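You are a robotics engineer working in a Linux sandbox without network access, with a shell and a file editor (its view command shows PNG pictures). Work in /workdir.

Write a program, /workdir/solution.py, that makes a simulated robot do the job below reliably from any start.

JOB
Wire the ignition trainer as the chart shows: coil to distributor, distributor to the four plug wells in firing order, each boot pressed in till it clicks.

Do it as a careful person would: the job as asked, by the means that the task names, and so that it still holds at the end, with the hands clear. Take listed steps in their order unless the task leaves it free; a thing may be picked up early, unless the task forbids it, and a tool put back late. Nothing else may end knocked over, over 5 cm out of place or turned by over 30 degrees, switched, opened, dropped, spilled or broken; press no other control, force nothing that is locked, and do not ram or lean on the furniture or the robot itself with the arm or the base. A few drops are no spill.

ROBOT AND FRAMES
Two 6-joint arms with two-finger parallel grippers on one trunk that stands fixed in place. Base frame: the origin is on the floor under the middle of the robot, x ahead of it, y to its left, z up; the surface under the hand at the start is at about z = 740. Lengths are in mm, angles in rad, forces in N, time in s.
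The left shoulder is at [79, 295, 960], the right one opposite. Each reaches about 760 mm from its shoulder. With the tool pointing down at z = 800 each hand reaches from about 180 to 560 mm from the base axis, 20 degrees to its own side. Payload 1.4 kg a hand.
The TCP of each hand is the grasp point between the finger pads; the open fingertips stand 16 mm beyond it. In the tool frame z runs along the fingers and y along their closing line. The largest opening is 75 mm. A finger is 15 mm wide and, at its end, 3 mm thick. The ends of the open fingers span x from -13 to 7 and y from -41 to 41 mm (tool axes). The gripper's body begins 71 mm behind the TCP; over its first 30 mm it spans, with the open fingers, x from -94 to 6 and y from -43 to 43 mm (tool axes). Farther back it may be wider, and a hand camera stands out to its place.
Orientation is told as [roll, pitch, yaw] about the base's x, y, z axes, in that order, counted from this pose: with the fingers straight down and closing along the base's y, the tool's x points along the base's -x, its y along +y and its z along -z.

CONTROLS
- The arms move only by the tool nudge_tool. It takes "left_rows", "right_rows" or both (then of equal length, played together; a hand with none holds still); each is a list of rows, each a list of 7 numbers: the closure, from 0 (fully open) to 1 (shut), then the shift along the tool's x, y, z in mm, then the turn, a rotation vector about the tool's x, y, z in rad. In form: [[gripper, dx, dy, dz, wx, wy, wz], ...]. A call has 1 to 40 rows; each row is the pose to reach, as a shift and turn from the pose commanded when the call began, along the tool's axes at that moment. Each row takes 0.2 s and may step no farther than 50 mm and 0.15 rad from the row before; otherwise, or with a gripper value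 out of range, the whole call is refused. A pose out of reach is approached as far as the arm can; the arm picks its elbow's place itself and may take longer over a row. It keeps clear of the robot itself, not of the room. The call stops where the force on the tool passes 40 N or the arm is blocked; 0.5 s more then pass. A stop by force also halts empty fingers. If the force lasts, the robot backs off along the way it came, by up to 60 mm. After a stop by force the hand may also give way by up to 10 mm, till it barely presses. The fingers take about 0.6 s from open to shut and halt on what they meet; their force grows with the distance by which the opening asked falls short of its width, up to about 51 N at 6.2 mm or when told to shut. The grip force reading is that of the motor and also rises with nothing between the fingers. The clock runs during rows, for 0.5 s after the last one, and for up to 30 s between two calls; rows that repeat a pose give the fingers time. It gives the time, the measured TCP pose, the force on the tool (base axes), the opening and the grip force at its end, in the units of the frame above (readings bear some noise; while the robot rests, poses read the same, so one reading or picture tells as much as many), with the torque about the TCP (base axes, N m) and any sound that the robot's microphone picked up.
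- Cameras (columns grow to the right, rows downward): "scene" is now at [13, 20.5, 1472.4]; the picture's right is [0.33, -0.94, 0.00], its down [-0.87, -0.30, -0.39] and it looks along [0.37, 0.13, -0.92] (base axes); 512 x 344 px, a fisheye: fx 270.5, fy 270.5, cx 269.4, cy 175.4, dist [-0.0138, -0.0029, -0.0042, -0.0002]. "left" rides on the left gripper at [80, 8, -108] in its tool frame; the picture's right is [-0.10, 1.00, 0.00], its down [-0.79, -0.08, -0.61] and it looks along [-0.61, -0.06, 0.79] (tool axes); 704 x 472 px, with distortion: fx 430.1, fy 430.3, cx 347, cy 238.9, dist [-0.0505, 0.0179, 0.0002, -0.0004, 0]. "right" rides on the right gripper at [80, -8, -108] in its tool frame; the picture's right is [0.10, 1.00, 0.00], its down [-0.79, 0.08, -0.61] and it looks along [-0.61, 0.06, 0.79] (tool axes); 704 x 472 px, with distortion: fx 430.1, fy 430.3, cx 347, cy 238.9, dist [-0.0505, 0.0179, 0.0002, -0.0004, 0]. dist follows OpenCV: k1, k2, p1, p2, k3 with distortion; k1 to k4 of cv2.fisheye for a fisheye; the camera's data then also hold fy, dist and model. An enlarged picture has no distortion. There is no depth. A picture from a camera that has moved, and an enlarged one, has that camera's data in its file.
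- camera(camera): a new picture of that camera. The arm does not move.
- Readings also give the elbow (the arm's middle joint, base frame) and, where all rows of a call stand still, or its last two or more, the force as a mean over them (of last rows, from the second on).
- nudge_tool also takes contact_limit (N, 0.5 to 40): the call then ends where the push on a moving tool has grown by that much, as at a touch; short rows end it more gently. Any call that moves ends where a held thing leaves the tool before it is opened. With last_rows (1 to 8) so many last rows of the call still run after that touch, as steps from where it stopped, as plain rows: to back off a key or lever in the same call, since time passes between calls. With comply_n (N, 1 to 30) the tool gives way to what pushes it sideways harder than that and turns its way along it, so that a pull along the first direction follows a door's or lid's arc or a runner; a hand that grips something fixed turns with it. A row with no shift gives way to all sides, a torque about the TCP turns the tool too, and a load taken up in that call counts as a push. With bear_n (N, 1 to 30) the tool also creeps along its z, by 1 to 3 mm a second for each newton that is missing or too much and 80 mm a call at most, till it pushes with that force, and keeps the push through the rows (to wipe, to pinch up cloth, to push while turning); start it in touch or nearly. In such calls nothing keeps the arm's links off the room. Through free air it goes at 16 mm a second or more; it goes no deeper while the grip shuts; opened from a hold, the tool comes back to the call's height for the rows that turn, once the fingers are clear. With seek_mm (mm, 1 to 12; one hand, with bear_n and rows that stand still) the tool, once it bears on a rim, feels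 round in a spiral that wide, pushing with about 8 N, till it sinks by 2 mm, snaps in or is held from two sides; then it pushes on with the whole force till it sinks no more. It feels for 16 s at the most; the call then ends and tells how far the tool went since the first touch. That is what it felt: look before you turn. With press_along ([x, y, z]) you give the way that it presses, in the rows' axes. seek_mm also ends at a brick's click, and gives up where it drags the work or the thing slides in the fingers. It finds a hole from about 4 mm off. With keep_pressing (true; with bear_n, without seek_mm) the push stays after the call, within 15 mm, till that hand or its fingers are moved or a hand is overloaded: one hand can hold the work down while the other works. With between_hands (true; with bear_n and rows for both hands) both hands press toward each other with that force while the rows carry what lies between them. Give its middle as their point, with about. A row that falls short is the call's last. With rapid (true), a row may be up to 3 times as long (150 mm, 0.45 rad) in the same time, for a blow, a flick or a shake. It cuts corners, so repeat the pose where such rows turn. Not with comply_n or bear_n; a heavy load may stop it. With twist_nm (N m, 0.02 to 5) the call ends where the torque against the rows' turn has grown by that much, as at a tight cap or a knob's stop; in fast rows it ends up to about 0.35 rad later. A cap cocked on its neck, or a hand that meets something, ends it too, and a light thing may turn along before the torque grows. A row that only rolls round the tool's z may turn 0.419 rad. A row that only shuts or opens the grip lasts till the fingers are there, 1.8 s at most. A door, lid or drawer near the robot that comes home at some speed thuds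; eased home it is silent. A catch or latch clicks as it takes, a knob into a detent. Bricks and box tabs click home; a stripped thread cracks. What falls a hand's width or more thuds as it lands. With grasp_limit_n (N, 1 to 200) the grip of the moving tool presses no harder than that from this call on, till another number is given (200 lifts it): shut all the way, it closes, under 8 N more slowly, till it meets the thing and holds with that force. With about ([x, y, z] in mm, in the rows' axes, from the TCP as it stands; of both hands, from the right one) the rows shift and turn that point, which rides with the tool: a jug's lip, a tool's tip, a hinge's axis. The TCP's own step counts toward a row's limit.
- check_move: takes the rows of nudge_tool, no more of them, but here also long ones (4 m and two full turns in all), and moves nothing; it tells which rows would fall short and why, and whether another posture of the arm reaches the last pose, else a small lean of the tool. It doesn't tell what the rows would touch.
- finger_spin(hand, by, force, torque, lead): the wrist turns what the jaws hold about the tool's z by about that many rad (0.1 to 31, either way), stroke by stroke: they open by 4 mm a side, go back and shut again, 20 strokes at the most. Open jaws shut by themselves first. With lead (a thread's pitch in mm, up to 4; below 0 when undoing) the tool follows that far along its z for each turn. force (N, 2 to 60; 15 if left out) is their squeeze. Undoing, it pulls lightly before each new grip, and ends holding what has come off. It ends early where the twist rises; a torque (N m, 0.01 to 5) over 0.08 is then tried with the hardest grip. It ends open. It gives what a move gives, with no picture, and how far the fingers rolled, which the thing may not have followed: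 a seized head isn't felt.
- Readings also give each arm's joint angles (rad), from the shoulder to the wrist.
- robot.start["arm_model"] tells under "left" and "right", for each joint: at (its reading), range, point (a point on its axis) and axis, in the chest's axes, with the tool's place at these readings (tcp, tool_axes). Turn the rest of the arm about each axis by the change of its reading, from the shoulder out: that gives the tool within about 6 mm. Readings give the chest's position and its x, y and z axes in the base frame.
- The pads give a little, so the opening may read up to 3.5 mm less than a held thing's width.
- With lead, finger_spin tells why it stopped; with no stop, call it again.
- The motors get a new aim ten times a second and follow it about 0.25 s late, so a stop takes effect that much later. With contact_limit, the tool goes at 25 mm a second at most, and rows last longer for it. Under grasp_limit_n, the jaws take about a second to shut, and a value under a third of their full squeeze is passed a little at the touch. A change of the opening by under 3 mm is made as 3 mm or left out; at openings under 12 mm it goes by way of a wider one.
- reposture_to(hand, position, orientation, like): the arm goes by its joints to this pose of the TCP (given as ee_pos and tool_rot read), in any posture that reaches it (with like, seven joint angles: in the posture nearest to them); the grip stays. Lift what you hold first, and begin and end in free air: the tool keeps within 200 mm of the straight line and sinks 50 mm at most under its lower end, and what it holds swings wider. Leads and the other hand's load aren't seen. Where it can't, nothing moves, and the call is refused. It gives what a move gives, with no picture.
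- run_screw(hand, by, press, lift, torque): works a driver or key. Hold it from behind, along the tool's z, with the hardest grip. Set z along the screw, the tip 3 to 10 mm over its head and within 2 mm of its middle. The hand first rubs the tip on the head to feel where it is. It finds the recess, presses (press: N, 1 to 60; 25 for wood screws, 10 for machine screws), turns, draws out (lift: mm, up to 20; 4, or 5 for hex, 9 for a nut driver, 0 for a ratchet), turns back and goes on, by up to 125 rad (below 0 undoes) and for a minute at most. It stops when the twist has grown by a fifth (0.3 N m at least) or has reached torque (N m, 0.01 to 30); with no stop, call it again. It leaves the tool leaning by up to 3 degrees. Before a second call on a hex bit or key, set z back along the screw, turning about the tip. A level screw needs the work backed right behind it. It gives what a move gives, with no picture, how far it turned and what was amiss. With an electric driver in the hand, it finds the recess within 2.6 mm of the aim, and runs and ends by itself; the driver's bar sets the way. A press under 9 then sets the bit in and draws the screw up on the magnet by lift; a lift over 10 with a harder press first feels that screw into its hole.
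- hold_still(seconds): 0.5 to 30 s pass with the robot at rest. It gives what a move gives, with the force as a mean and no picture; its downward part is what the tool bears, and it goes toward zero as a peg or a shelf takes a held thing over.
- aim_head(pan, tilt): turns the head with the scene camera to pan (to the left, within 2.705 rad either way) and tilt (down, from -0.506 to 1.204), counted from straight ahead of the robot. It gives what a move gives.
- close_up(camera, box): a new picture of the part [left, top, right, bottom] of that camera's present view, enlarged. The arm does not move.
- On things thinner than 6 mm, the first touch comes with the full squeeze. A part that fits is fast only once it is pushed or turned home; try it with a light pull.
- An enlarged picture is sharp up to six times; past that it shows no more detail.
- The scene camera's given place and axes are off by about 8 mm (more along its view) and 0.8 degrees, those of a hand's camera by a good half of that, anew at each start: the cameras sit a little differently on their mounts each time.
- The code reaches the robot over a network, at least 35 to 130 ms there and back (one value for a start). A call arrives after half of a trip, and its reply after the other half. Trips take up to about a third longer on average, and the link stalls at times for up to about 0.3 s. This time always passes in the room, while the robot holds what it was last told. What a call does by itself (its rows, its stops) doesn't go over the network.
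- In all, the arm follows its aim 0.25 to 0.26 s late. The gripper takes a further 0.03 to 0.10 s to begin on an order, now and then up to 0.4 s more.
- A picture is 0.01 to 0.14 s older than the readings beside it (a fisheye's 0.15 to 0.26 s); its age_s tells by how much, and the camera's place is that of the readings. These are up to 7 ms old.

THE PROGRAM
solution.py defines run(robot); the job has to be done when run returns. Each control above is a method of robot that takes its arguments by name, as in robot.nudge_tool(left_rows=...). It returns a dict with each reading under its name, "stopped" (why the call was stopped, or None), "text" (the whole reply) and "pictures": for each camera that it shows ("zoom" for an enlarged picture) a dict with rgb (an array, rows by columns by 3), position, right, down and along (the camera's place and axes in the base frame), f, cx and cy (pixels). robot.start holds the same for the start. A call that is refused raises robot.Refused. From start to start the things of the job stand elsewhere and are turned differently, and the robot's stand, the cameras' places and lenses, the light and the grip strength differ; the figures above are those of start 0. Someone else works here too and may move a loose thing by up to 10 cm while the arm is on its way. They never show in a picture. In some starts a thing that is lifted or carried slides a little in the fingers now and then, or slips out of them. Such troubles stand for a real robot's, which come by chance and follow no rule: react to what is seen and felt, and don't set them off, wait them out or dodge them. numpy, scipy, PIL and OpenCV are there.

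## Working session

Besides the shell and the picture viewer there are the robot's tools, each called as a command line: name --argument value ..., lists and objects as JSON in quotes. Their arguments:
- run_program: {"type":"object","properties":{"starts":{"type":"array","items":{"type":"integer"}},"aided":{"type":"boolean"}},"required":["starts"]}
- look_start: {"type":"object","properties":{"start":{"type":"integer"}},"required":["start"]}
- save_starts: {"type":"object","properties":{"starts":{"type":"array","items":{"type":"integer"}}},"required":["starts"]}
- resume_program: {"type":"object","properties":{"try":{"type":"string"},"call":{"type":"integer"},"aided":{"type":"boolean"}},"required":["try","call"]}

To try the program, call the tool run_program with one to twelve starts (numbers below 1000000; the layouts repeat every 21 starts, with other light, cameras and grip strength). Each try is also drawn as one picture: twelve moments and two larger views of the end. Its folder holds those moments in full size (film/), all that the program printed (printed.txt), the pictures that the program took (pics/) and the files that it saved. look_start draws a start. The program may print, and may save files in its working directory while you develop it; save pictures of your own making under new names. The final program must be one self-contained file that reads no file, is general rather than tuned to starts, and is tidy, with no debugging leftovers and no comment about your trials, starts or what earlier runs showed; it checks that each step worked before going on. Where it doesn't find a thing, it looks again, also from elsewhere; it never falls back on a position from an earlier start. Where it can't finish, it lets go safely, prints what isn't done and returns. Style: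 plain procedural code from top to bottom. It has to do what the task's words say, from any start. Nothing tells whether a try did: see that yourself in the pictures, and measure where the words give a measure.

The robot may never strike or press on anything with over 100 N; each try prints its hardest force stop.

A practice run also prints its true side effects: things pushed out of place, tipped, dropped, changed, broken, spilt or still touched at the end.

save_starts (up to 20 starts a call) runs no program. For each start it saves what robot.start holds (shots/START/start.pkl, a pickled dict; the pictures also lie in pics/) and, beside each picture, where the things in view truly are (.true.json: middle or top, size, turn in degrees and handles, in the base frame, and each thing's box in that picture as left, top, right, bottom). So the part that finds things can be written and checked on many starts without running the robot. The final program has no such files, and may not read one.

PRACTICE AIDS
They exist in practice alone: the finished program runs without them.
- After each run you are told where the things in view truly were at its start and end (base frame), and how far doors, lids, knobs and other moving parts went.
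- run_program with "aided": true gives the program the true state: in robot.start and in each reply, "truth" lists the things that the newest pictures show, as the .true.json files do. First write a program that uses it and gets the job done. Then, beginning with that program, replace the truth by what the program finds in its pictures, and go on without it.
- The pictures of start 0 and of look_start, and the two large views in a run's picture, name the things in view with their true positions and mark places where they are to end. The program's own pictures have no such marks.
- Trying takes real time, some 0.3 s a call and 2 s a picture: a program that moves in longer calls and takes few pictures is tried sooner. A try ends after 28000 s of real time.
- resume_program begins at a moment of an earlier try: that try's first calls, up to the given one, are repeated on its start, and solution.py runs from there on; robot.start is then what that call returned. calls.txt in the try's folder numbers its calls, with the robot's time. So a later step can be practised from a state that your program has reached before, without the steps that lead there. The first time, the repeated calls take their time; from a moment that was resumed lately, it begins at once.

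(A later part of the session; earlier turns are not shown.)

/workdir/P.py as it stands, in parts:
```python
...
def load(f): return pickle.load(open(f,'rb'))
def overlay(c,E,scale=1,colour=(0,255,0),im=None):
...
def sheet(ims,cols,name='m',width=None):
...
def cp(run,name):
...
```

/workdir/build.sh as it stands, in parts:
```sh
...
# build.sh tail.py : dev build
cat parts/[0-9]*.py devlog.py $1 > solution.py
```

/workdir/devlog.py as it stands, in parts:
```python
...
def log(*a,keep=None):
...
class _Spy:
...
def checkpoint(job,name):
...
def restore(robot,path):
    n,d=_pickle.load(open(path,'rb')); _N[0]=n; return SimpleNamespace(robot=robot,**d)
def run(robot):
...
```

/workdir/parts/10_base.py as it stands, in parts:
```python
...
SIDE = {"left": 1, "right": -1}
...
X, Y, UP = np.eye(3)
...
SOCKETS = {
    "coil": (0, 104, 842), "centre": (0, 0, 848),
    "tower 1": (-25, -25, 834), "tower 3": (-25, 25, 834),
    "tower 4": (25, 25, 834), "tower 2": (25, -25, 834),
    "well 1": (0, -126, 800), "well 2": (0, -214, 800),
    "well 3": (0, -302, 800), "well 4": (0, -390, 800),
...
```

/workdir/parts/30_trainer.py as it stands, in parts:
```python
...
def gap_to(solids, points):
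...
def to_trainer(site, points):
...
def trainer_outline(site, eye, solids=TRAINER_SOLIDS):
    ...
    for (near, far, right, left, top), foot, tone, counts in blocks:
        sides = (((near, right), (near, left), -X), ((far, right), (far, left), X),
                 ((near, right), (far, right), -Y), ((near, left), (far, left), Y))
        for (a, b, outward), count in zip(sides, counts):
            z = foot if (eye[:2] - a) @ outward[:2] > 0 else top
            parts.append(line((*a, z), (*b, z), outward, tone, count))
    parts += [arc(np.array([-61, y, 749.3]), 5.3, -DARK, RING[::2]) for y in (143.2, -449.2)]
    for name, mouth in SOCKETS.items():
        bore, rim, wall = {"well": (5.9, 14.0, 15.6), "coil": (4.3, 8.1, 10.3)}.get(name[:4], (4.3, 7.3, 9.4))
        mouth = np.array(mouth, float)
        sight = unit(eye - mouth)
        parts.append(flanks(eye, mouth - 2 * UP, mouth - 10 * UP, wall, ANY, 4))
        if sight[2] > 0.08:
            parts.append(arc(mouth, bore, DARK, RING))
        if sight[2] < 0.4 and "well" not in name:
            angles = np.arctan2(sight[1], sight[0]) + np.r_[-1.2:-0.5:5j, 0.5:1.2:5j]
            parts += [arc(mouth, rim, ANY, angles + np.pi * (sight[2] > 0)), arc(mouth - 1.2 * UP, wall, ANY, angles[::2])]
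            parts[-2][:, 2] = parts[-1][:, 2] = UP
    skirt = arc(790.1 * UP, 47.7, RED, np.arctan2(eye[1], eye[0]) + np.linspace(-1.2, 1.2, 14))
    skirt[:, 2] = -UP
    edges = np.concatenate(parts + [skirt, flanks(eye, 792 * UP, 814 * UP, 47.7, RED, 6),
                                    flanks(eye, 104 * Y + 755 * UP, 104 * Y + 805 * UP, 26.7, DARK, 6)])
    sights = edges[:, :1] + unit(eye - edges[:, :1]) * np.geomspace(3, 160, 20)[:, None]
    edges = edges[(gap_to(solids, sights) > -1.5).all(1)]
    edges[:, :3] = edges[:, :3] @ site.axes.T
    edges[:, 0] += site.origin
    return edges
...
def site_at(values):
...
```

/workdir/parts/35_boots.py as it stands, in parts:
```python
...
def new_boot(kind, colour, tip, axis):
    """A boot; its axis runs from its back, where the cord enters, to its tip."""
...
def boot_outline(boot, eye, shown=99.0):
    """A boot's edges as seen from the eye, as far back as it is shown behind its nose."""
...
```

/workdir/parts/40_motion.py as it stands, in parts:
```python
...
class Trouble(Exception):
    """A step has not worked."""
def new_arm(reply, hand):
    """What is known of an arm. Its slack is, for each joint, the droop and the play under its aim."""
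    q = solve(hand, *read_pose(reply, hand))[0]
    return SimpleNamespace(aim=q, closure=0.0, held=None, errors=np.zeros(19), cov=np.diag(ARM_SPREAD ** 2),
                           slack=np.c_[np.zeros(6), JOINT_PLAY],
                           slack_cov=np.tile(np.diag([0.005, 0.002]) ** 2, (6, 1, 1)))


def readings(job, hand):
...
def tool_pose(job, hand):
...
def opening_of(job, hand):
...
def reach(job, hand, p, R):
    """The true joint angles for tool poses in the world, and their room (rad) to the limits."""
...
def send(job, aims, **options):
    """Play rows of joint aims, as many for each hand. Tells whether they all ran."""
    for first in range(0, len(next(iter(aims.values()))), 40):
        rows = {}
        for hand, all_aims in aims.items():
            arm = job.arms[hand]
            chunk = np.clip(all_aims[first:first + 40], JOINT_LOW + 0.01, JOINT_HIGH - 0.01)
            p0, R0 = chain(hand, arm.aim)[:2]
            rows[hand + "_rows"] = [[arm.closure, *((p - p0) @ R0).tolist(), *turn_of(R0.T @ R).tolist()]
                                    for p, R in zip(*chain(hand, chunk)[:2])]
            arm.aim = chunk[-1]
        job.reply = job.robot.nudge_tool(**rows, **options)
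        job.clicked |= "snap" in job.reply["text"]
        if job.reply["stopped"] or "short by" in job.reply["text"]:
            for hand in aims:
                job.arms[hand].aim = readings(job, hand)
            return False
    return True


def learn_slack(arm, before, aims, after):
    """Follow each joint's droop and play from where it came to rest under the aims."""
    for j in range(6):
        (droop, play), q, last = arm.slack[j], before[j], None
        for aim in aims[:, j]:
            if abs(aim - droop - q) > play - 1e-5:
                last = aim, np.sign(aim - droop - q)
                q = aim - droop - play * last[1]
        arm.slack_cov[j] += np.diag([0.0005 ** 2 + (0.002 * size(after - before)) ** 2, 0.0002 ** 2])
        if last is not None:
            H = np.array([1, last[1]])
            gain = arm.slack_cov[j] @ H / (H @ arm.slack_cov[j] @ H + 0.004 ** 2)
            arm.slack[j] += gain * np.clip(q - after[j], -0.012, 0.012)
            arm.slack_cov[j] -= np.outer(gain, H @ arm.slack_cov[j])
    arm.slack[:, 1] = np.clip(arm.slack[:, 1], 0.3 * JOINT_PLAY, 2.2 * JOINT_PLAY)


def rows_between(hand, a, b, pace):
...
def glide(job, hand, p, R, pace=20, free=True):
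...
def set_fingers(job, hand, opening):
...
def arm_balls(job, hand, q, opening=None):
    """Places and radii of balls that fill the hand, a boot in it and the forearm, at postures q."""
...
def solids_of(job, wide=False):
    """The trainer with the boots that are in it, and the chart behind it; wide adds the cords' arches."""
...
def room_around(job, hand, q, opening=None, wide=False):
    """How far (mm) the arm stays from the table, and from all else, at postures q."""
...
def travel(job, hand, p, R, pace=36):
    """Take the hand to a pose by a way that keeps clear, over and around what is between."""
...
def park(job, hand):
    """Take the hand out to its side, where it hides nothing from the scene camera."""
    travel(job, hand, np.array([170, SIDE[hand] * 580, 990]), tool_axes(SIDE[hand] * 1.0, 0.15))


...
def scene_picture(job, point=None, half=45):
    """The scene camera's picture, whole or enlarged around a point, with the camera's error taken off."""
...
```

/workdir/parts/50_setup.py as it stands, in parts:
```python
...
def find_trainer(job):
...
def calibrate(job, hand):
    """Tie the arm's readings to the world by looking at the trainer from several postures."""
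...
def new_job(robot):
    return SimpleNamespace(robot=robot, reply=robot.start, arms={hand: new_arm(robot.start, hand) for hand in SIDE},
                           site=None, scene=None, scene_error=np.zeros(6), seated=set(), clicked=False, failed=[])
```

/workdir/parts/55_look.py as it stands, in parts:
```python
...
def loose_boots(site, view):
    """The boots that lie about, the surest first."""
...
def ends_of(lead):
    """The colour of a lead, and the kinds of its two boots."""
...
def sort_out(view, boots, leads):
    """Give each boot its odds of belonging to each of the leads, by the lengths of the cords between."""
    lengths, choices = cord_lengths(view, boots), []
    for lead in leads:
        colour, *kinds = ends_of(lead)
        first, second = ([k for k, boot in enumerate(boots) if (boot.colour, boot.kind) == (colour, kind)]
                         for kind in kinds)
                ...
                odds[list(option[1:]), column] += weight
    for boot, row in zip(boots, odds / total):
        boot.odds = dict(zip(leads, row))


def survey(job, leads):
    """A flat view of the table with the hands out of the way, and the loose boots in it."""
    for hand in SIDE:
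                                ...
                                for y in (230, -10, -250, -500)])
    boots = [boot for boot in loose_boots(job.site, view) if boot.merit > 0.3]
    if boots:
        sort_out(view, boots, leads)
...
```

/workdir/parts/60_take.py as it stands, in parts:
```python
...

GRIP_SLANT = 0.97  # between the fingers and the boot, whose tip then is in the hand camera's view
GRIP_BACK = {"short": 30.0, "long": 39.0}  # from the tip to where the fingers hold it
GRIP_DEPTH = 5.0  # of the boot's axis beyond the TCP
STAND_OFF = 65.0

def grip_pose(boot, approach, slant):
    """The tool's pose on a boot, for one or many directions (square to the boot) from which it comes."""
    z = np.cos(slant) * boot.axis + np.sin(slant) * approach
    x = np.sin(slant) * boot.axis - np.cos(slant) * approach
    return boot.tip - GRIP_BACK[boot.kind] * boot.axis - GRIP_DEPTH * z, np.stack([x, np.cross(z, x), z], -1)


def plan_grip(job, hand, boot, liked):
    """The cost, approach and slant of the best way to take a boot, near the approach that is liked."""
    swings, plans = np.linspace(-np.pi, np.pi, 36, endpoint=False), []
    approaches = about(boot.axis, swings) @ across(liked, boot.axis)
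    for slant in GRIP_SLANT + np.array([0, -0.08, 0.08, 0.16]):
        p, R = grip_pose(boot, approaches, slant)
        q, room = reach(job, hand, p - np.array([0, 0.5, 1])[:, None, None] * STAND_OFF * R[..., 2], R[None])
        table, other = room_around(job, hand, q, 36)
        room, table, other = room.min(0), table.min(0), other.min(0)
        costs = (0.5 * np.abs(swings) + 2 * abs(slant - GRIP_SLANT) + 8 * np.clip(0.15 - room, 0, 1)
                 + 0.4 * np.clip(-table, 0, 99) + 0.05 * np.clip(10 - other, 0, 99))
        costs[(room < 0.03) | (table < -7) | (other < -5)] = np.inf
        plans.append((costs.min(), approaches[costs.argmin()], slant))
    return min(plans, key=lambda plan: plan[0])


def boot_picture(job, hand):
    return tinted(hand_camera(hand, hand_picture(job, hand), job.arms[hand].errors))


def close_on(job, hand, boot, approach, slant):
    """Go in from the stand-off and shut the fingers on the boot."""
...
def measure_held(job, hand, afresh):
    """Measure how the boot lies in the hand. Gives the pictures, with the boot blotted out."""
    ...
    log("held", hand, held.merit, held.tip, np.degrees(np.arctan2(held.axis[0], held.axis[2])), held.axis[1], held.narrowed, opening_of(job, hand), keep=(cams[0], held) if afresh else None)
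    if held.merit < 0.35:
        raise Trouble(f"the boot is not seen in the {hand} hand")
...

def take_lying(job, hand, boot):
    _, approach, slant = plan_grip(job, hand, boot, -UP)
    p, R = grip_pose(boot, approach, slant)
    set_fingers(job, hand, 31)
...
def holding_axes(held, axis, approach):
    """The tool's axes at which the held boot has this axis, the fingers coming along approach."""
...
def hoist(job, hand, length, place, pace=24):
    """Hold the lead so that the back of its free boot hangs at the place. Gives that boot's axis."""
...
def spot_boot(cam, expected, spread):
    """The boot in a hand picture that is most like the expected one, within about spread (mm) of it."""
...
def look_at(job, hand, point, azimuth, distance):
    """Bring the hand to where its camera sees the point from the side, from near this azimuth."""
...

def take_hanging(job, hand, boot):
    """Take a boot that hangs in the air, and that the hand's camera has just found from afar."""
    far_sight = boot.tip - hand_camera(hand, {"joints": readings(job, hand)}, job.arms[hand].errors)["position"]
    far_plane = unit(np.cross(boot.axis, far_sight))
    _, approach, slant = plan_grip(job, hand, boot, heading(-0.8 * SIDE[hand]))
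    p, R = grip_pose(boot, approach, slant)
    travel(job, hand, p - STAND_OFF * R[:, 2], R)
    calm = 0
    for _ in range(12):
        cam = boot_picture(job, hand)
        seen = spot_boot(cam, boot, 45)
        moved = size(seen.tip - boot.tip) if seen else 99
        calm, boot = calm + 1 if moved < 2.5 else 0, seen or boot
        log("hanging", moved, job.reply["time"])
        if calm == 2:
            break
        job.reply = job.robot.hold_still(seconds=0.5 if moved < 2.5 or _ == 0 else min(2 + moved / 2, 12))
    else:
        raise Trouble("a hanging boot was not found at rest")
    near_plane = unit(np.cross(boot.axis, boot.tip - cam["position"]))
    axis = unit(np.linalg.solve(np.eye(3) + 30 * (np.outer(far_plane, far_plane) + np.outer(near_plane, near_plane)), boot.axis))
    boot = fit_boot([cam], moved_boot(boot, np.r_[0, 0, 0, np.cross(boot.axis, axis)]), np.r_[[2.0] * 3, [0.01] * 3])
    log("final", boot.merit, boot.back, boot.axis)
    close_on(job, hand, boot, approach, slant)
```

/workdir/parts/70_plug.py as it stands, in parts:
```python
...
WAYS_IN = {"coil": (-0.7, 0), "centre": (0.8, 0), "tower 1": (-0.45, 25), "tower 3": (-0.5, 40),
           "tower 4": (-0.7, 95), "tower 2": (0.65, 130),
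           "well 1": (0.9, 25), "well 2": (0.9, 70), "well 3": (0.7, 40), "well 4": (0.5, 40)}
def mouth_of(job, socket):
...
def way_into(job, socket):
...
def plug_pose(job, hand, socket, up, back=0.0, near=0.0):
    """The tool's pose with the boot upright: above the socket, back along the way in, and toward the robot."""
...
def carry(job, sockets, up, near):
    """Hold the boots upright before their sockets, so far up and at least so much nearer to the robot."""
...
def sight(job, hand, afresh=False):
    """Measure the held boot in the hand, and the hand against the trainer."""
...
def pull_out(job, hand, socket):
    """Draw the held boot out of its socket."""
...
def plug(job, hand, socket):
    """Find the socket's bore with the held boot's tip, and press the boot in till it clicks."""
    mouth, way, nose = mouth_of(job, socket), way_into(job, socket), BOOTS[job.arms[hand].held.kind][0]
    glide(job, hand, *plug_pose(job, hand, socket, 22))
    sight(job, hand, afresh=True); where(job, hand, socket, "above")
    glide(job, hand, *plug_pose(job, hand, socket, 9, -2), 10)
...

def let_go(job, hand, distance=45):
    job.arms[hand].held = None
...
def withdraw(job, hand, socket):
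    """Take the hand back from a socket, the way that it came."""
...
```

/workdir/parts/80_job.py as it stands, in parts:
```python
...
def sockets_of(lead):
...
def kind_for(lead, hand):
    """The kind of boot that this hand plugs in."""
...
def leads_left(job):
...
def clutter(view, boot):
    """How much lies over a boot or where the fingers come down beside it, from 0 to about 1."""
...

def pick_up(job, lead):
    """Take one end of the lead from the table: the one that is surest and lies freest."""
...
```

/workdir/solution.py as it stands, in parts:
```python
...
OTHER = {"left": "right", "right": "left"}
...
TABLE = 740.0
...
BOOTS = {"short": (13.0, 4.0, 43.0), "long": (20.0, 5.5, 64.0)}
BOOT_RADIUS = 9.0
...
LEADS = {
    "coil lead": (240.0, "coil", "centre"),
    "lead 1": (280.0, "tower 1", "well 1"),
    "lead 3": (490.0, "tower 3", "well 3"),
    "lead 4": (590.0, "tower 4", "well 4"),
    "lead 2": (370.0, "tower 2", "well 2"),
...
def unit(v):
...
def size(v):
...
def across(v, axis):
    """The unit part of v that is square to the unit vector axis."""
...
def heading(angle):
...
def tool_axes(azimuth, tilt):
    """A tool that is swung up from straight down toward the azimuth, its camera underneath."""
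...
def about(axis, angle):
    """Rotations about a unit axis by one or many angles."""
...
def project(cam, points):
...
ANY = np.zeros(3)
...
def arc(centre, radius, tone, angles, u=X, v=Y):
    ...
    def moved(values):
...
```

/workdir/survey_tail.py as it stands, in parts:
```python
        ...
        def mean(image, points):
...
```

```bash
cd /workdir; tail -42 runs/029*/log.txt | cut -c1-140 | head -24; python - <<'E'
from P import *
r='runs/029_start0/'
v=load(r+'k44.pkl'); a=v['rgb'][...,::-1].copy()
c,b=load(r+'k45.pkl'); c2,b2=load(r+'k46.pkl')
im=np.hstack([overlay(c,boot_outline(b,c['position'])),overlay(c2,boot_outline(b2,c2['position']))])
a=cv2.resize(a,(1408,int(392*1408/1100)))
cv2.imwrite('v/m.png',np.vstack([a,im]))
E
ls runs/029_start0/film | head -20
```

```text
 207 spot 0.97 [-7.95  7.6   2.7 ] [ 0.03  0.01 -1.  ] [k47]
 209 spot 0.65 [-8.79 -6.54 -0.53] [ 0.   -0.03 -1.  ] [k48]
 209 hanging 13.54 406.1 
 211 spot 0.48 [ 6.73 11.5   0.41] [-0.17  0.16 -0.97] [k49]
 211 hanging 23.7 407.6 
 213 spot 0.36 [-8.34 -9.4  -2.59] [-0.17  0.17 -0.97] [k50]
 213 hanging 99 420.6 
 215 spot 0.45 [ -4.73 -10.21   2.29] [-0.14  0.22 -0.97] [k51]
 215 hanging 99 433.6 
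 217 spot 0.61 [-24.68 -41.87  -1.59] [-0.03  0.05 -1.  ] [k52]
 217 hanging 51.3 446.6 
 219 spot 0.45 [ 7.64 12.53 -0.19] [-0.01 -0.03 -1.  ] [k53]
 219 hanging 99 459.6 
 221 spot 0.52 [-2.88 -4.95  2.56] [-0.05  0.06 -1.  ] [k54]
 221 hanging 6.64 472.6 
 223 spot 0.5 [1.46 2.27 2.23] [-0.05  0.02 -1.  ] [k55]
 223 hanging 2.83 478.8 
 225 spot 0.53 [-1.47 -1.72 -2.46] [-0.05  0.07 -1.  ] [k56]
 225 hanging 3.12 483.2 
 227 spot 0.6 [-0.66 -1.03  0.09] [-0.03  0.03 -1.  ] [k57]
 227 hanging 3.34 487.8 
 229 spot 0.63 [ 5.18 10.4  -3.78] [-0.04  0.05 -1.  ] [k58]
 229 hanging 12.56 492.5 
 231 spot 0.56 [-4.88 -9.88  4.13] [-0.05  0.07 -1.  ] [k59]
00_67s.png
01_86s.png
02_110s.png
03_136s.png
04_163s.png
05_193s.png
06_228s.png
07_274s.png
08_327s.png
09_370s.png
10_447s.png
11_510s.png
```

View /workdir/v/m.png

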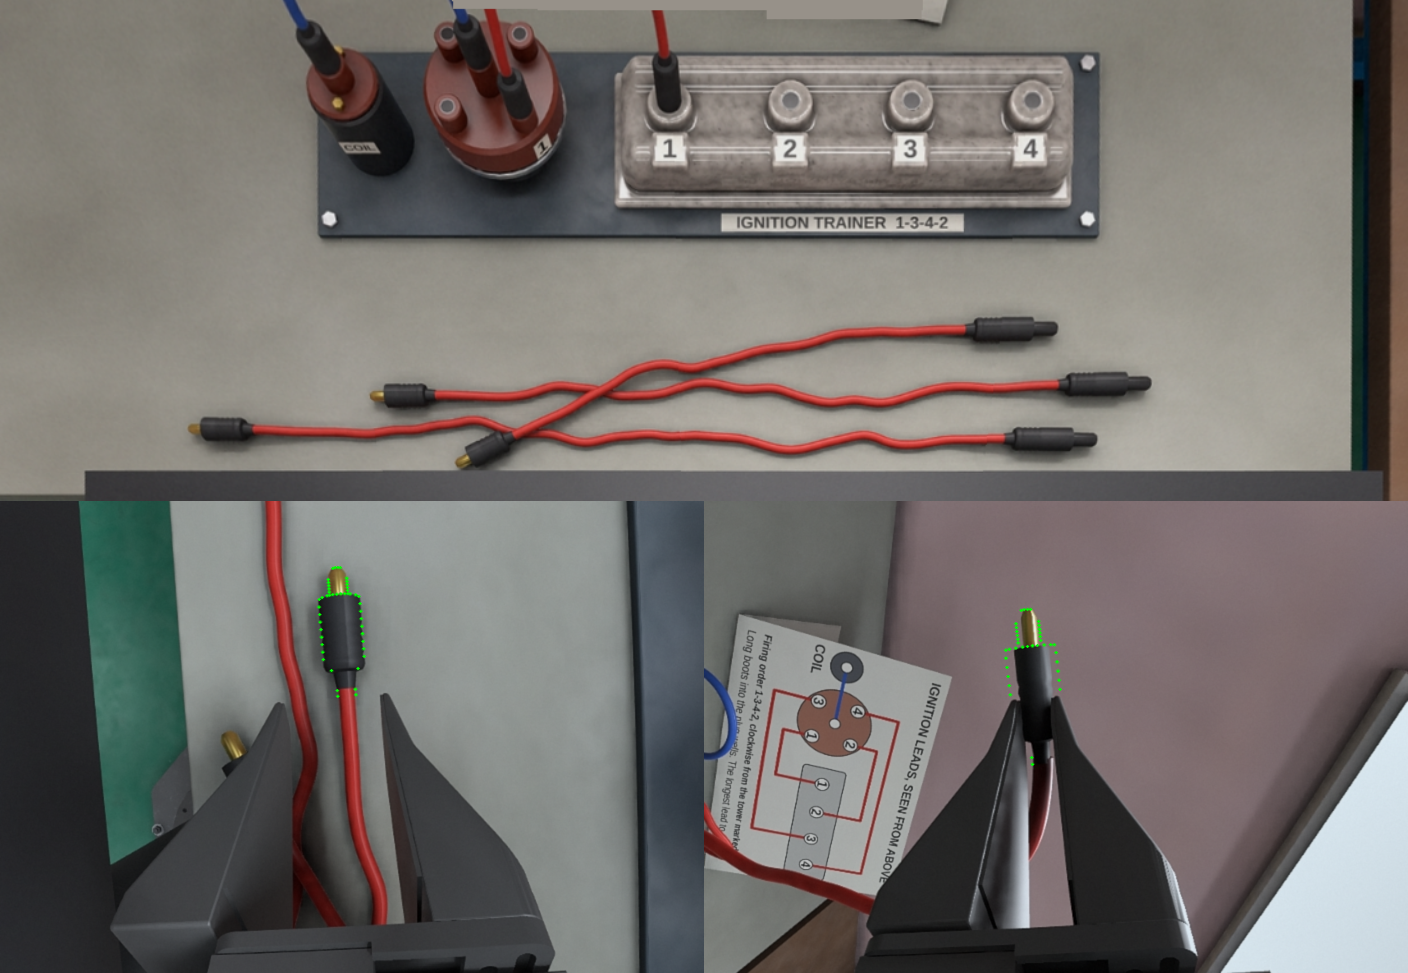

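View /workdir/runs/029_start0/film.png

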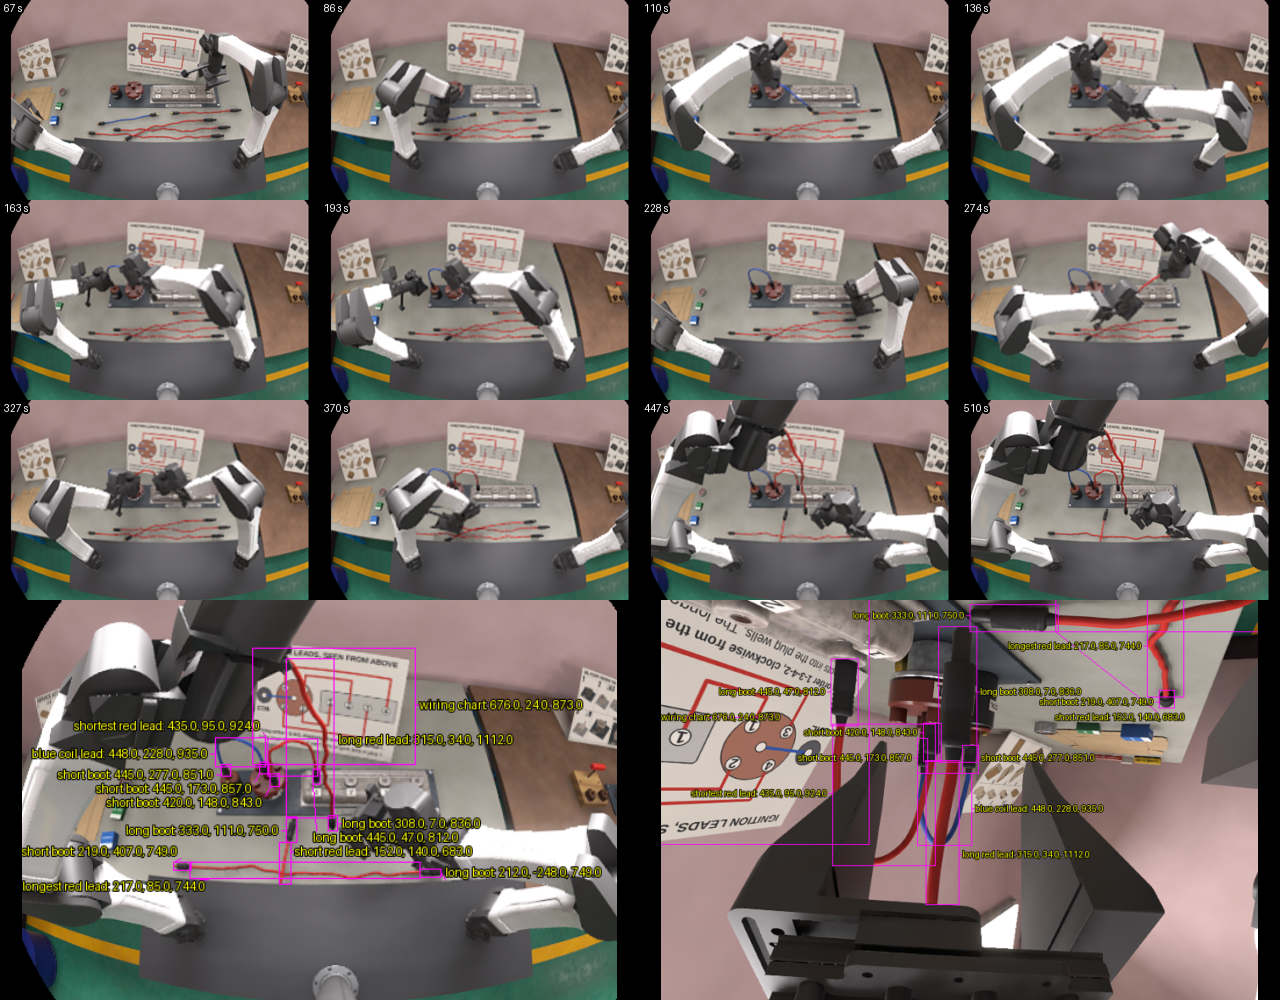

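```bash
cd /workdir
python - <<'E'
from P import *
import os
for f in sorted(glob.glob('v/site*.pkl')):
    o=load(f); print(os.path.basename(f),o if not hasattr(o,'origin') else o.origin,end='; ')
print()
r='runs/029_start0/'; ims=[]
for k in (41,42,43):
    c,E,b=load(r+f'k{k}.pkl'); ims.append(overlay(c,E,colour=(0,255,255)))
ims.append(load(r+'k40.pkl')[0]['rgb'][...,::-1])
sheet(ims,2)
E
```

```text
site0.pkl [449.25 174.32   0.    -0.14   0.06   6.54   0.    -0.01   0.  ]; site1.pkl [487.14 240.98   0.01  -0.07  -0.01  -3.83   0.    -0.01  -0.  ]; site11.pkl [500.17  76.49   0.     0.1   -0.01   2.43   0.     0.01  -0.  ]; site13.pkl [495.64  79.34   0.    -0.06   0.01   4.2    0.    -0.     0.  ]; site16.pkl [452.82 118.75  -0.    -0.13  -0.04   5.87   0.    -0.01  -0.  ]; site19.pkl [497.76 177.93  -0.01   0.02   0.07  -0.06  -0.01  -0.    -0.  ]; site2.pkl [443.3   67.46   0.     0.12  -0.07 -16.2    0.01   0.    -0.  ]; site3.pkl [501.9  166.32  -0.01   0.08   0.09 -15.79  -0.01  -0.     0.  ]; site4.pkl [489.8   62.03  -0.01   0.15   0.03 -15.31  -0.01   0.    -0.  ]; site5.pkl [481.94 136.78   0.02   0.03   0.13  -3.66  -0.02  -0.     0.  ]; site6.pkl [499.62 150.93  -0.01   0.26   0.04  -8.09  -0.     0.02  -0.  ]; site7.pkl [502.69  20.88   0.     0.03   0.09   7.18  -0.01   0.01   0.  ]; site8.pkl [541.16 115.07   0.     0.09  -0.05  -3.13   0.01   0.01  -0.  ]; sites.pkl {0: array([445.95, 175.88,   0.  ]), 1: array([483.25, 235.41,   0.01]), 2: array([439.72,  71.98,   0.  ]), 3: array([503.61, 167.87,  -0.01]), 4: array([508.11, 121.86,  -0.01]), 5: array([487.05, 138.23,   0.01]), 6: array([516.6 , 154.91,  -0.25]), 7: array([347.56, -81.09,   0.19]), 8: array([534.24, 202.3 ,   0.07]), 9: array([478.25, 116.47,  -0.03]), 10: array([495.42, 172.49,   0.01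]), 11: array([507.23,  79.82,   0.  ]), 12: array([322.43, 106.74,   0.35]), 13: array([ 327.42, -142.84,    0.07]), 14: array([ 323.31, -128.78,    0.03]), 15: array([488.89, 179.06,   0.  ]), 16: array([454.73, 120.7 ,  -0.  ]), 17: array([448.07, 179.62,   0.  ]), 18: array([306.96, -48.77,  -0.05]), 19: array([662.62, 223.24,  -0.  ])}; 
```

View /workdir/v/m.png

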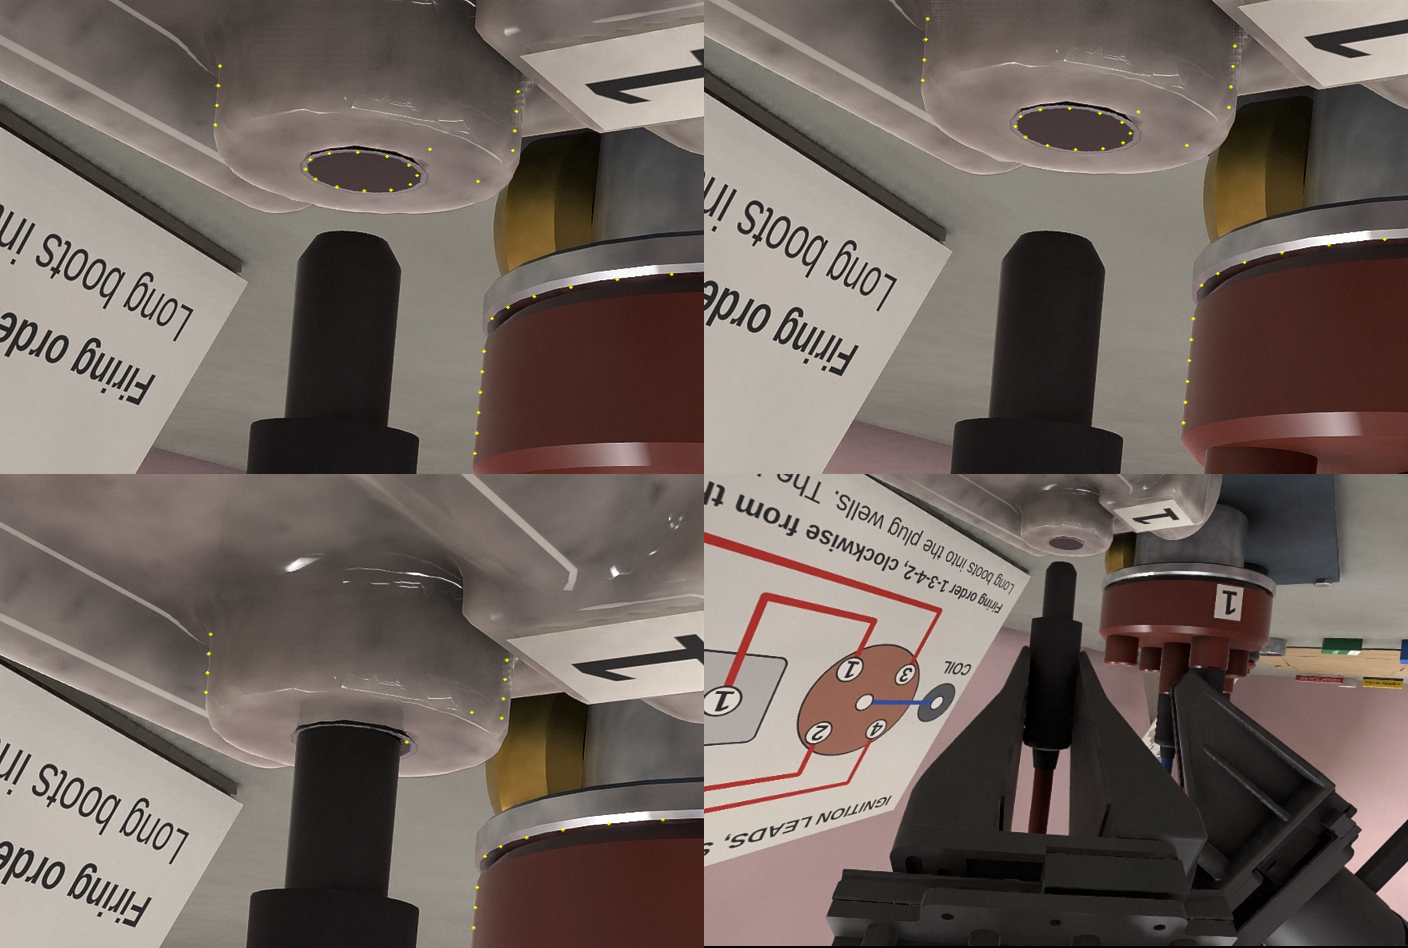

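```bash
cd /workdir; cat > s22.py <<'E'
from P import *
job=cp('027','blue'); job.seated=set(SOCKETS)-{'tower 2','well 2'}
def hold(hand,kind,slant):
    bt=new_boot(kind,'red',np.zeros(3),-UP); p,R=grip_pose(bt,X,slant); job.arms[hand].held=new_boot(kind,'red',-p@R,-UP@R)
for h in SIDE: job.arms[h].errors[:]=0
for o in ((503,21),(443,67),(490,62),(541,115),(487,241)):
  job.site=site_at(np.r_[o,0.]); print(o)
  for slant in (0.9,1.05):
    hold('left','short',slant); out=[]
    for az in (0.4,0.5,0.65,0.8):
        WAYS_IN['tower 2']=(az,0)
        r=[reach(job,'left',*plug_pose(job,'left','tower 2',up,b)) for up,b in ((-13,0),(28,60),(28,130))]
        A,ra=arm_balls(job,'left',r[0][0],16); g=np.delete(gap_to(solids_of(job),to_trainer(job.site,A))-ra,[-8,-7]).min()
        out.append(f'{az}: '+' '.join('%.2f'%x[1] for x in r)+' g%.0f |'%g)
    hold('right','short',slant)
    print('  ',slant,*out,'centre %.2f'%reach(job,'right',*plug_pose(job,'right','centre',28))[1])
job.site=site_at(np.r_[443,67,0.]); WAYS_IN['tower 2']=(.65,0); print(reach(job,'left',*plug_pose(job,'left','tower 2',28,130)))
job.site=site_at(np.r_[503,21,0.]); print(reach(job,'left',*plug_pose(job,'left','tower 2',28,130)),reach(job,'left',*plug_pose(job,'left','tower 2',0,0)))
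E
python s22.py
```

```text
(503, 21)
   0.9 0.4: 0.36 0.37 0.39 g2 | 0.5: 0.24 0.21 0.18 g2 | 0.65: 0.05 -0.04 -0.19 g2 | 0.8: -0.14 -0.29 -0.43 g-6 | centre 0.85
   1.05 0.4: 0.48 0.47 0.45 g-4 | 0.5: 0.34 0.27 0.20 g-4 | 0.65: 0.10 -0.04 -0.25 g-4 | 0.8: -0.16 -0.33 -0.50 g-8 | centre 1.07
(443, 67)
   0.9 0.4: 0.73 0.68 0.64 g2 | 0.5: 0.69 0.65 0.45 g2 | 0.65: 0.53 0.38 0.12 g2 | 0.8: 0.33 0.04 -0.41 g2 | centre 0.97
   1.05 0.4: 0.59 0.53 0.49 g-4 | 0.5: 0.54 0.50 0.38 g-4 | 0.65: 0.49 0.35 -0.00 g-4 | 0.8: 0.31 -0.09 -0.53 g0 | centre 1.09
(490, 62)
   0.9 0.4: 0.62 0.64 0.66 g2 | 0.5: 0.50 0.48 0.46 g2 | 0.65: 0.32 0.23 0.11 g2 | 0.8: 0.12 -0.18 -0.32 g2 | centre 0.77
   1.05 0.4: 0.62 0.56 0.50 g-4 | 0.5: 0.57 0.52 0.48 g-4 | 0.65: 0.38 0.25 0.03 g-4 | 0.8: 0.13 -0.24 -0.43 g0 | centre 0.99
(541, 115)
   0.9 0.4: 0.61 0.70 0.71 g2 | 0.5: 0.51 0.56 0.62 g2 | 0.65: 0.34 0.32 0.30 g2 | 0.8: 0.16 0.07 -0.17 g2 | centre 0.31
   1.05 0.4: 0.73 0.65 0.57 g-4 | 0.5: 0.65 0.58 0.52 g-4 | 0.65: 0.45 0.40 0.33 g-4 | 0.8: 0.21 0.09 -0.23 g0 | centre 0.52
(487, 241)
   0.9 0.4: 0.98 0.90 0.77 g2 | 0.5: 0.90 0.82 0.73 g2 | 0.65: 0.80 0.73 0.66 g2 | 0.8: 0.72 0.67 0.56 g2 | centre -0.04
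   1.05 0.4: 0.86 0.77 0.65 g-4 | 0.5: 0.79 0.69 0.57 g-4 | 0.65: 0.66 0.58 0.51 g-4 | 0.8: 0.57 0.51 0.48 g0 | centre 0.17
(array([1.11, 0.94, 0.99, 1.54, 2.59, 1.94]), np.float64(-8.426191436861075e-05))
(array([1.05, 1.33, 0.24, 1.79, 2.61, 1.83]), np.float64(-0.2542347385633157)) (array([0.8 , 1.16, 0.68, 1.11, 2.61, 1.34]), np.float64(0.0810803860695747))
```

```bash
cd /workdir; python - <<'E'
def sub(path,old,new,count=1):
    s=open(path).read(); assert old in s,(path,old); open(path,'w').write(s.replace(old,new,count))
def cut(path,a,b,new):
    s=open(path).read(); i=s.index(a); j=s.index(b,i) if b else len(s); open(path,'w').write(s[:i]+new+s[j:])
p='parts/30_trainer.py'
sub(p,'(5.9, 14.0, 15.6)','(5.9, 13.5, 15.6)')
cut(p,'        if sight[2] < 0.4 and','    skirt = arc(','''        if sight[2] < 0.4:
            angles = np.arctan2(sight[1], sight[0]) + np.r_[-1.2:-0.5:5j, 0.5:1.2:5j]
            rims = arc(mouth, rim, ANY, angles + np.pi * (sight[2] > 0))
            if "well" not in name:
                rims = np.concatenate([rims, arc(mouth - 1.2 * UP, wall, ANY, angles[::2])])
            rims[:, 2] = UP
            parts.append(rims)
''')
p='parts/40_motion.py'
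sub(p,'closure=0.0, held=None,','closure=0.0, held=None, socket=None,\n                          ')
cut(p,'        job.clicked |= ','def learn_slack','''        job.clicked |= "snap" in job.reply["text"]
        cut_short = job.reply["stopped"] or "short by" in job.reply["text"]
        for hand in aims if cut_short else ():
            rest_here(job, hand)
        for hand, arm in job.arms.items():
            if arm.held and opening_of(job, hand) < 5:
                arm.held = None
                raise Trouble(f"a boot has slipped out of the {hand} hand")
        if cut_short:
            return False
    return True


def rest_here(job, hand):
    """After a stop, make the pose that the arm has reached its aim."""
    job.arms[hand].aim = readings(job, hand)
    try:
        job.reply = job.robot.reposture_to(hand=hand, position=job.reply[hand + "_ee_pos"],
                                           orientation=job.reply[hand + "_tool_rot"],
                                           like=job.reply[hand + "_joint angles"])
    except job.robot.Refused as refusal:
        print(f"The {hand} arm stays as it is: {refusal}")


''')
p='parts/55_look.py'
sub(p,'''    for boot, row in zip(boots, odds / total):
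        boot.odds = dict(zip(leads, row))''','''    for boot, row, ways in zip(boots, odds / total, lengths):
        boot.odds, boot.alone = dict(zip(leads, row)), np.isfinite(ways).sum() == 2''')
sub(p,'''    boots = [boot for boot in loose_boots(job.site, view) if boot.merit > 0.3]
''','''    seated = project(view, [mouth_of(job, socket) + up * UP for socket in job.seated for up in (10, 30, 50)] or [-UP])
    boots = [boot for boot in loose_boots(job.site, view)
             if boot.merit > 0.3 and size(seated - project(view, boot.back)).min() > 22]
''')
sub(p,'''"""Give each boot its odds of belonging to each of the leads, by the lengths of the cords between."""''','''"""Give each boot its odds of belonging to each of the leads, by the lengths of the cords between.

    A boot is alone if its cord touches no other lead."""''')
p='parts/60_take.py'
sub(p,'GRIP_SLANT = 0.97','GRIP_SLANT = 1.05')
cut(p,'def grip_pose','def boot_picture','''def grip_pose(boot, approach, slant):
    """The tool's pose on a boot, for one or many directions (square to the boot) from which it comes.

    With a slant below zero the hand is turned round, its camera on the side of the cord."""
    z = np.cos(slant) * boot.axis + abs(np.sin(slant)) * approach
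    x = np.sin(slant) * boot.axis - np.sign(slant) * np.cos(slant) * approach
    return boot.tip - GRIP_BACK[boot.kind] * boot.axis - GRIP_DEPTH * z, np.stack([x, np.cross(z, x), z], -1)


def plan_grip(job, hand, boot, liked, slants=(GRIP_SLANT, GRIP_SLANT - 0.1, GRIP_SLANT + 0.1)):
    """The cost, approach and slant of the best way to take a boot, near the approach that is liked."""
    swings, plans = np.linspace(-np.pi, np.pi, 36, endpoint=False), []
    approaches = about(boot.axis, swings) @ across(liked, boot.axis)
    for slant in slants:
        p, R = grip_pose(boot, approaches, slant)
        q, room = reach(job, hand, p - np.array([0, 0.5, 1])[:, None, None] * STAND_OFF * R[..., 2], R[None])
        table, other = room_around(job, hand, q, 31)
        room, table, other = room.min(0), table.min(0), other.min(0)
        costs = (np.abs(swings) + 2 * abs(slant - slants[0]) + 8 * np.clip(0.15 - room, 0, 1)
                 + 0.4 * np.clip(-2 - table, 0, 99) + 0.05 * np.clip(10 - other, 0, 99))
        costs[(room < 0.03) | (table < -8) | (other < -5)] = np.inf
        plans.append((costs.min(), approaches[costs.argmin()], slant))
    return min(plans, key=lambda plan: plan[0])


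''')
sub(p,'''def take_lying(job, hand, boot):
    _, approach, slant = plan_grip(job, hand, boot, -UP)
''','''def well_held(job, hand):
    """Measure the held boot, and tell whether it lies in the fingers so that it can be plugged in."""
    try:
        measure_held(job, hand, afresh=True)
    except Trouble:
        return False
    held = job.arms[hand].held
    grip = held.tip[0] / held.axis[0]
    depth, behind = held.tip[2] - grip * held.axis[2], grip - GRIP_BACK[held.kind]
    log("grip", hand, depth, behind)
    return -12 < depth < 19 and -8 < behind < 15 and 0.8 < np.arccos(held.axis[2]) < 1.3


def take_lying(job, hand, boot, approach, slant):
''')
sub(p,'''    if held.merit < 0.35:''','''    if held.merit < 0.4:''')
cut(p,'def take_hanging',None,'''def take_hanging(job, hand, boot):
    """Take a boot that hangs in the air, coming along the table's edge with nothing dark behind it."""
    cost, approach, slant = plan_grip(job, hand, boot, heading(-1.6 * SIDE[hand]))
    if not np.isfinite(cost):
        raise Trouble("a hanging boot is out of reach")
    p, R = grip_pose(boot, approach, slant)
    travel(job, hand, p - STAND_OFF * R[:, 2], R)
    sightings = []
    for _ in range(12):
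        seen = spot_boot(boot_picture(job, hand), boot, 45)
        if not seen:
            raise Trouble("a hanging boot was lost from view")
        sightings.append(seen)
        tips = np.array([each.tip for each in sightings[-3:]])
        swing = size(tips - tips.mean(0)).max()
        log("hanging", swing, job.reply["time"])
        if swing < 2.5 and len(sightings) == 3:
            break
        if swing >= 2.5:
            sightings = []
        job.reply = job.robot.hold_still(seconds=0.5 if sightings else min(1 + swing, 12))
    else:
        raise Trouble("a hanging boot does not come to rest")
    boot = new_boot(boot.kind, boot.colour, tips.mean(0), unit(sum(each.axis for each in sightings)))
    log("final", boot.back, boot.axis)
    close_on(job, hand, boot, approach, slant)


def let_go(job, hand, distance=45):
    job.arms[hand].held = None
    set_fingers(job, hand, 28)
    p, R = tool_pose(job, hand)
    glide(job, hand, p - distance * R[:, 2], R)


def lay_down(job, hand, length, owner):
    """Lay the held lead along the trainer's front, so that the owner's hand can take the held boot."""
    held, s, lane, plans = job.arms[hand].held, SIDE[owner], job.site.origin[0] - 125, []
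    for y, bearing in itertools.product(np.arange(length / 2 + 30, -200, -40), np.arange(1.57, 4.8, 0.3)):
        axis = heading(s * bearing)
        tip = np.array([lane, s * y, TABLE + BOOT_RADIUS + 5]) + BOOTS[held.kind][2] * axis
        R = holding_axes(held, axis, -UP)
        q, room = reach(job, hand, tip - R @ held.tip, R)
        room = min(room, reach(job, owner, *grip_pose(new_boot(held.kind, held.colour, tip, axis), -UP, GRIP_SLANT))[1])
        cost = bearing - y / 200 + 30 * max(0.15 - room, 0) + 0.2 * max(10 - room_around(job, hand, q)[1], 0)
        plans.append((cost, tip - R @ held.tip, R, s * max(y - 0.9 * length, -330)))
    _, p, R, free_y = min(plans, key=lambda plan: plan[0])
    log("lay", _, p, R[:, 2], free_y)
    hoist(job, hand, length, np.array([lane, free_y, 840]))
    if not glide(job, hand, p + 25 * UP, R, 16):
        travel(job, hand, p + 25 * UP, R, 16)
    glide(job, hand, p, R, 10, free=False)
    let_go(job, hand, STAND_OFF)
''')
p='parts/70_plug.py'
sub(p,'"tower 2": (0.65, 130)','"tower 2": (0.55, 130)')
cut(p,'def let_go',None,'''def withdraw(job, hand):
    """Take the hand back from the socket at which it is, the way that it came."""
    arm = job.arms[hand]
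    if arm.socket:
        socket, arm.socket = arm.socket, None
        if arm.held:
            glide(job, hand, *plug_pose(job, hand, socket, 25))
        p, R = tool_pose(job, hand)
        for distance in np.arange(WAYS_IN[socket][1] + 40, 0, -30):
            if glide(job, hand, p - distance * way_into(job, socket), R):
                break
''')
sub(p,'''    glide(job, hand, *plug_pose(job, hand, socket, 22))
''','''    job.arms[hand].socket = socket
    if not glide(job, hand, *plug_pose(job, hand, socket, 22)):
        raise Trouble(f"the {hand} hand does not get to {socket}")
''')
p='parts/50_setup.py'
sub(p,'failed=[]','tried=[], moved=set()')
p='parts/80_job.py'
cut(p,'def pick_up',None,'''def pick_up(job, lead, view, boots):
    """Take from the table the end of the lead that is surest and lies freest.

    Gives the hand, and whether that is the hand and the grip with which the end can be plugged in."""
    options = []
    for boot, hand, square in itertools.product(boots, SIDE, (False, True)):
        if boot.odds[lead] > 0.05:
            cost, *grip = plan_grip(job, hand, boot, -UP, *[(np.pi / 2, -np.pi / 2)] * square)
            usable = boot.kind == kind_for(lead, hand) and not square
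            cost += (6 * clutter(view, boot) - 4 * np.log(boot.odds[lead] * boot.merit) + 7 * (not usable)
                     + 3 * sum(size(place - boot.tip) < 12 for place in job.tried))
            if np.isfinite(cost) and not square: log("option", hand, boot.kind, boot.tip, cost, boot.odds[lead], boot.merit, clutter(view, boot))
            options.append((cost, hand, boot, grip, usable))
    options = [option for option in options if np.isfinite(option[0])]
    if not options:
        raise Trouble(f"no end of {lead} was found within reach")
    _, hand, boot, grip, usable = min(options, key=lambda option: option[0])
    job.tried.append(boot.tip)
    take_lying(job, hand, boot, *grip)
    return hand, usable


def put_down(job, lead, hand):
    owner = hand if job.arms[hand].held.kind == kind_for(lead, hand) else OTHER[hand]
    park(job, OTHER[hand])
    lay_down(job, hand, LEADS[lead][0], owner)


def take_first_end(job, lead):
    """Pick the lead up, unless a shorter one, which may lie on it, has to be laid aside first."""
    view, boots = survey(job, leads_left(job))
    for other in leads_left(job):
        if (LEADS[other][0] < LEADS[lead][0] and other not in job.moved
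                and not any(boot.alone and boot.odds[other] > 0.7 for boot in boots)):
            job.in_hand = other
            put_down(job, other, pick_up(job, other, view, boots)[0])
            job.moved.add(other)
            return
    job.in_hand = lead
    hand, usable = pick_up(job, lead, view, boots)
    job.sound = usable


def take_other_end(job, lead, holder):
    """Hold the lead up by one end, and take the end that hangs down with the free hand."""
    hand, length, place = OTHER[holder], LEADS[lead][0], np.array([320, 0, 870.0])
    set_fingers(job, hand, 65)
    park(job, hand)
    axis = hoist(job, holder, length, place)
    job.sound = False
    if not well_held(job, holder):
        raise Trouble(f"the {holder} hand holds its boot badly")
    look_at(job, hand, place + 25 * axis, SIDE[holder] * 1.65, 260)
    kind = kind_for(lead, hand)
    for wait in (5, 3, 3):
        job.reply = job.robot.hold_still(seconds=wait)
        boot = spot_boot(boot_picture(job, hand), new_boot(kind, ends_of(lead)[0], place + BOOTS[kind][2] * axis, axis), 80)
        if boot and abs(boot.back[2] - place[2]) < 50:
            break
    else:
        raise Trouble(f"no boot hangs where the free end of {lead} should")
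    job.sound = True
    take_hanging(job, hand, boot)
    if not well_held(job, hand):
        let_go(job, hand, STAND_OFF)
        raise Trouble(f"the {hand} hand has taken its boot badly")


def wire(job, lead):
    """Plug in the ends of the lead that the hands hold, and let go when both are in."""
    sockets = {hand: socket for hand, socket in sockets_of(lead).items() if socket not in job.seated}
    carry(job, sockets, 55, 110)
    for hand in sockets:
        if not well_held(job, hand):
            carry(job, sockets, -10, 150)
            let_go(job, hand)
            raise Trouble(f"a boot has slid in the {hand} hand")
    checkpoint(job, "front" + lead[-1])
    carry(job, sockets, 28, 0)
    log(keep=scene_picture(job, mouth_of(job, "well 1") + 60 * UP, 110))
    for hand, socket in sockets.items():
        plug(job, hand, socket)
    log(keep=scene_picture(job, mouth_of(job, "well 1") + 60 * UP, 110))
    for hand in SIDE:
        let_go(job, hand)
        withdraw(job, hand)


def unplug(job, hand, socket):
    """Take a seated boot out again, to lift the lead whose other end has been lost."""
    arm = job.arms[hand]
    if not arm.held:
        boot = new_boot("short", "red", mouth_of(job, socket) - BOOTS["short"][0] * UP, -UP)
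        p, R = grip_pose(boot, way_into(job, socket), GRIP_SLANT)
        set_fingers(job, hand, 28)
        travel(job, hand, p - STAND_OFF * R[:, 2] - WAYS_IN[socket][1] * way_into(job, socket), R)
        glide(job, hand, p - STAND_OFF * R[:, 2], R)
        arm.socket = socket
        close_on(job, hand, boot, way_into(job, socket), GRIP_SLANT)
    pull_out(job, hand, socket)


def advance(job, lead):
    """Take the next step with this lead, by what the hands hold and what is plugged in."""
    sockets, holders = sockets_of(lead), [hand for hand in SIDE if job.arms[hand].held]
    log("STEP", lead, holders, job.reply["time"])
    for hand in SIDE:
        if not (hand in holders and sockets[hand] in job.seated):
            withdraw(job, hand)
    if all(hand in holders or sockets[hand] in job.seated for hand in SIDE):
        wire(job, lead)
    elif sockets["left"] in job.seated:
        unplug(job, "left", sockets["left"])
    elif not holders:
        checkpoint(job, "begin" + lead[-1] + str(_N[0]))
        take_first_end(job, lead)
    elif job.in_hand == lead and job.sound:
        take_other_end(job, lead, holders[0])
    else:
        put_down(job, job.in_hand, holders[0])


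def work(job):
    find_trainer(job)
    for hand in SIDE:
        calibrate(job, hand)
    checkpoint(job, "cal")


def wire_all(job, patience=3):
    setbacks = dict.fromkeys(LEADS, 0)
    while leads_left(job):
        lead = leads_left(job)[0]
        try:
            advance(job, lead)
        except Trouble as trouble:
            log("TROUBLE", trouble, keep=scene_picture(job))
            setbacks[lead] += 1
            if setbacks[lead] > patience:
                raise
    for hand in SIDE:
        park(job, hand)
''')
sub('parts/50_setup.py','tried=[], moved=set()','tried=[], moved=set(),\n                           in_hand=None, sound=False')
sub('parts/40_motion.py','''    travel(job, hand, np.array([170, SIDE[hand] * 580, 990]), tool_axes(SIDE[hand] * 1.0, 0.15))''','''    place = np.array([170, SIDE[hand] * 580, 990])
    if size(tool_pose(job, hand)[0] - place) > 30:
        travel(job, hand, place, tool_axes(SIDE[hand] * 1.0, 0.15))''')
sub('devlog.py',"n,d=_pickle.load(open(path,'rb')); _N[0]=n; return SimpleNamespace(robot=robot,**d)","n,d=_pickle.load(open(path,'rb')); _N[0]=n; j=new_job(robot); d.pop('reply')\n    for h in SIDE: d['arms'][h]=SimpleNamespace(**{**vars(j.arms[h]),**vars(d['arms'][h])})\n    vars(j).update(d); j.seated=set(j.seated); return j")
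E
cat > res.sh <<'E'
#!/bin/sh
# res.sh RUN CP : build a dev program that resumes from a checkpoint
f=$(ls /workdir/runs/$1*/cp_$2*.pkl | head -1)
cat > tail.py <<EOT
def main(robot):
    robot=_Spy(robot); job=restore(robot,'$f')
    ${3:-wire_all(job)}
EOT
./build.sh tail.py; python -c "
import pickle;print('$f',pickle.load(open('$f','rb'))[0])"; python -m py_compile solution.py
E
cat > lg.sh <<'E'
#!/bin/sh
for d in $(ls -d runs/$1*); do echo "== $d"; grep -v "${2:-trainer\| aim\|hanging\|spot\|opening\|carry\| low \| above\|hover\|held [lr][a-z]* 0.[789]}" $d/log.txt | cut -c1-${3:-170}; done
E
chmod +x res.sh lg.sh; ./res.sh 029 begin3
```

```text
/workdir/runs/029_start0/cp_begin3.pkl 184
```

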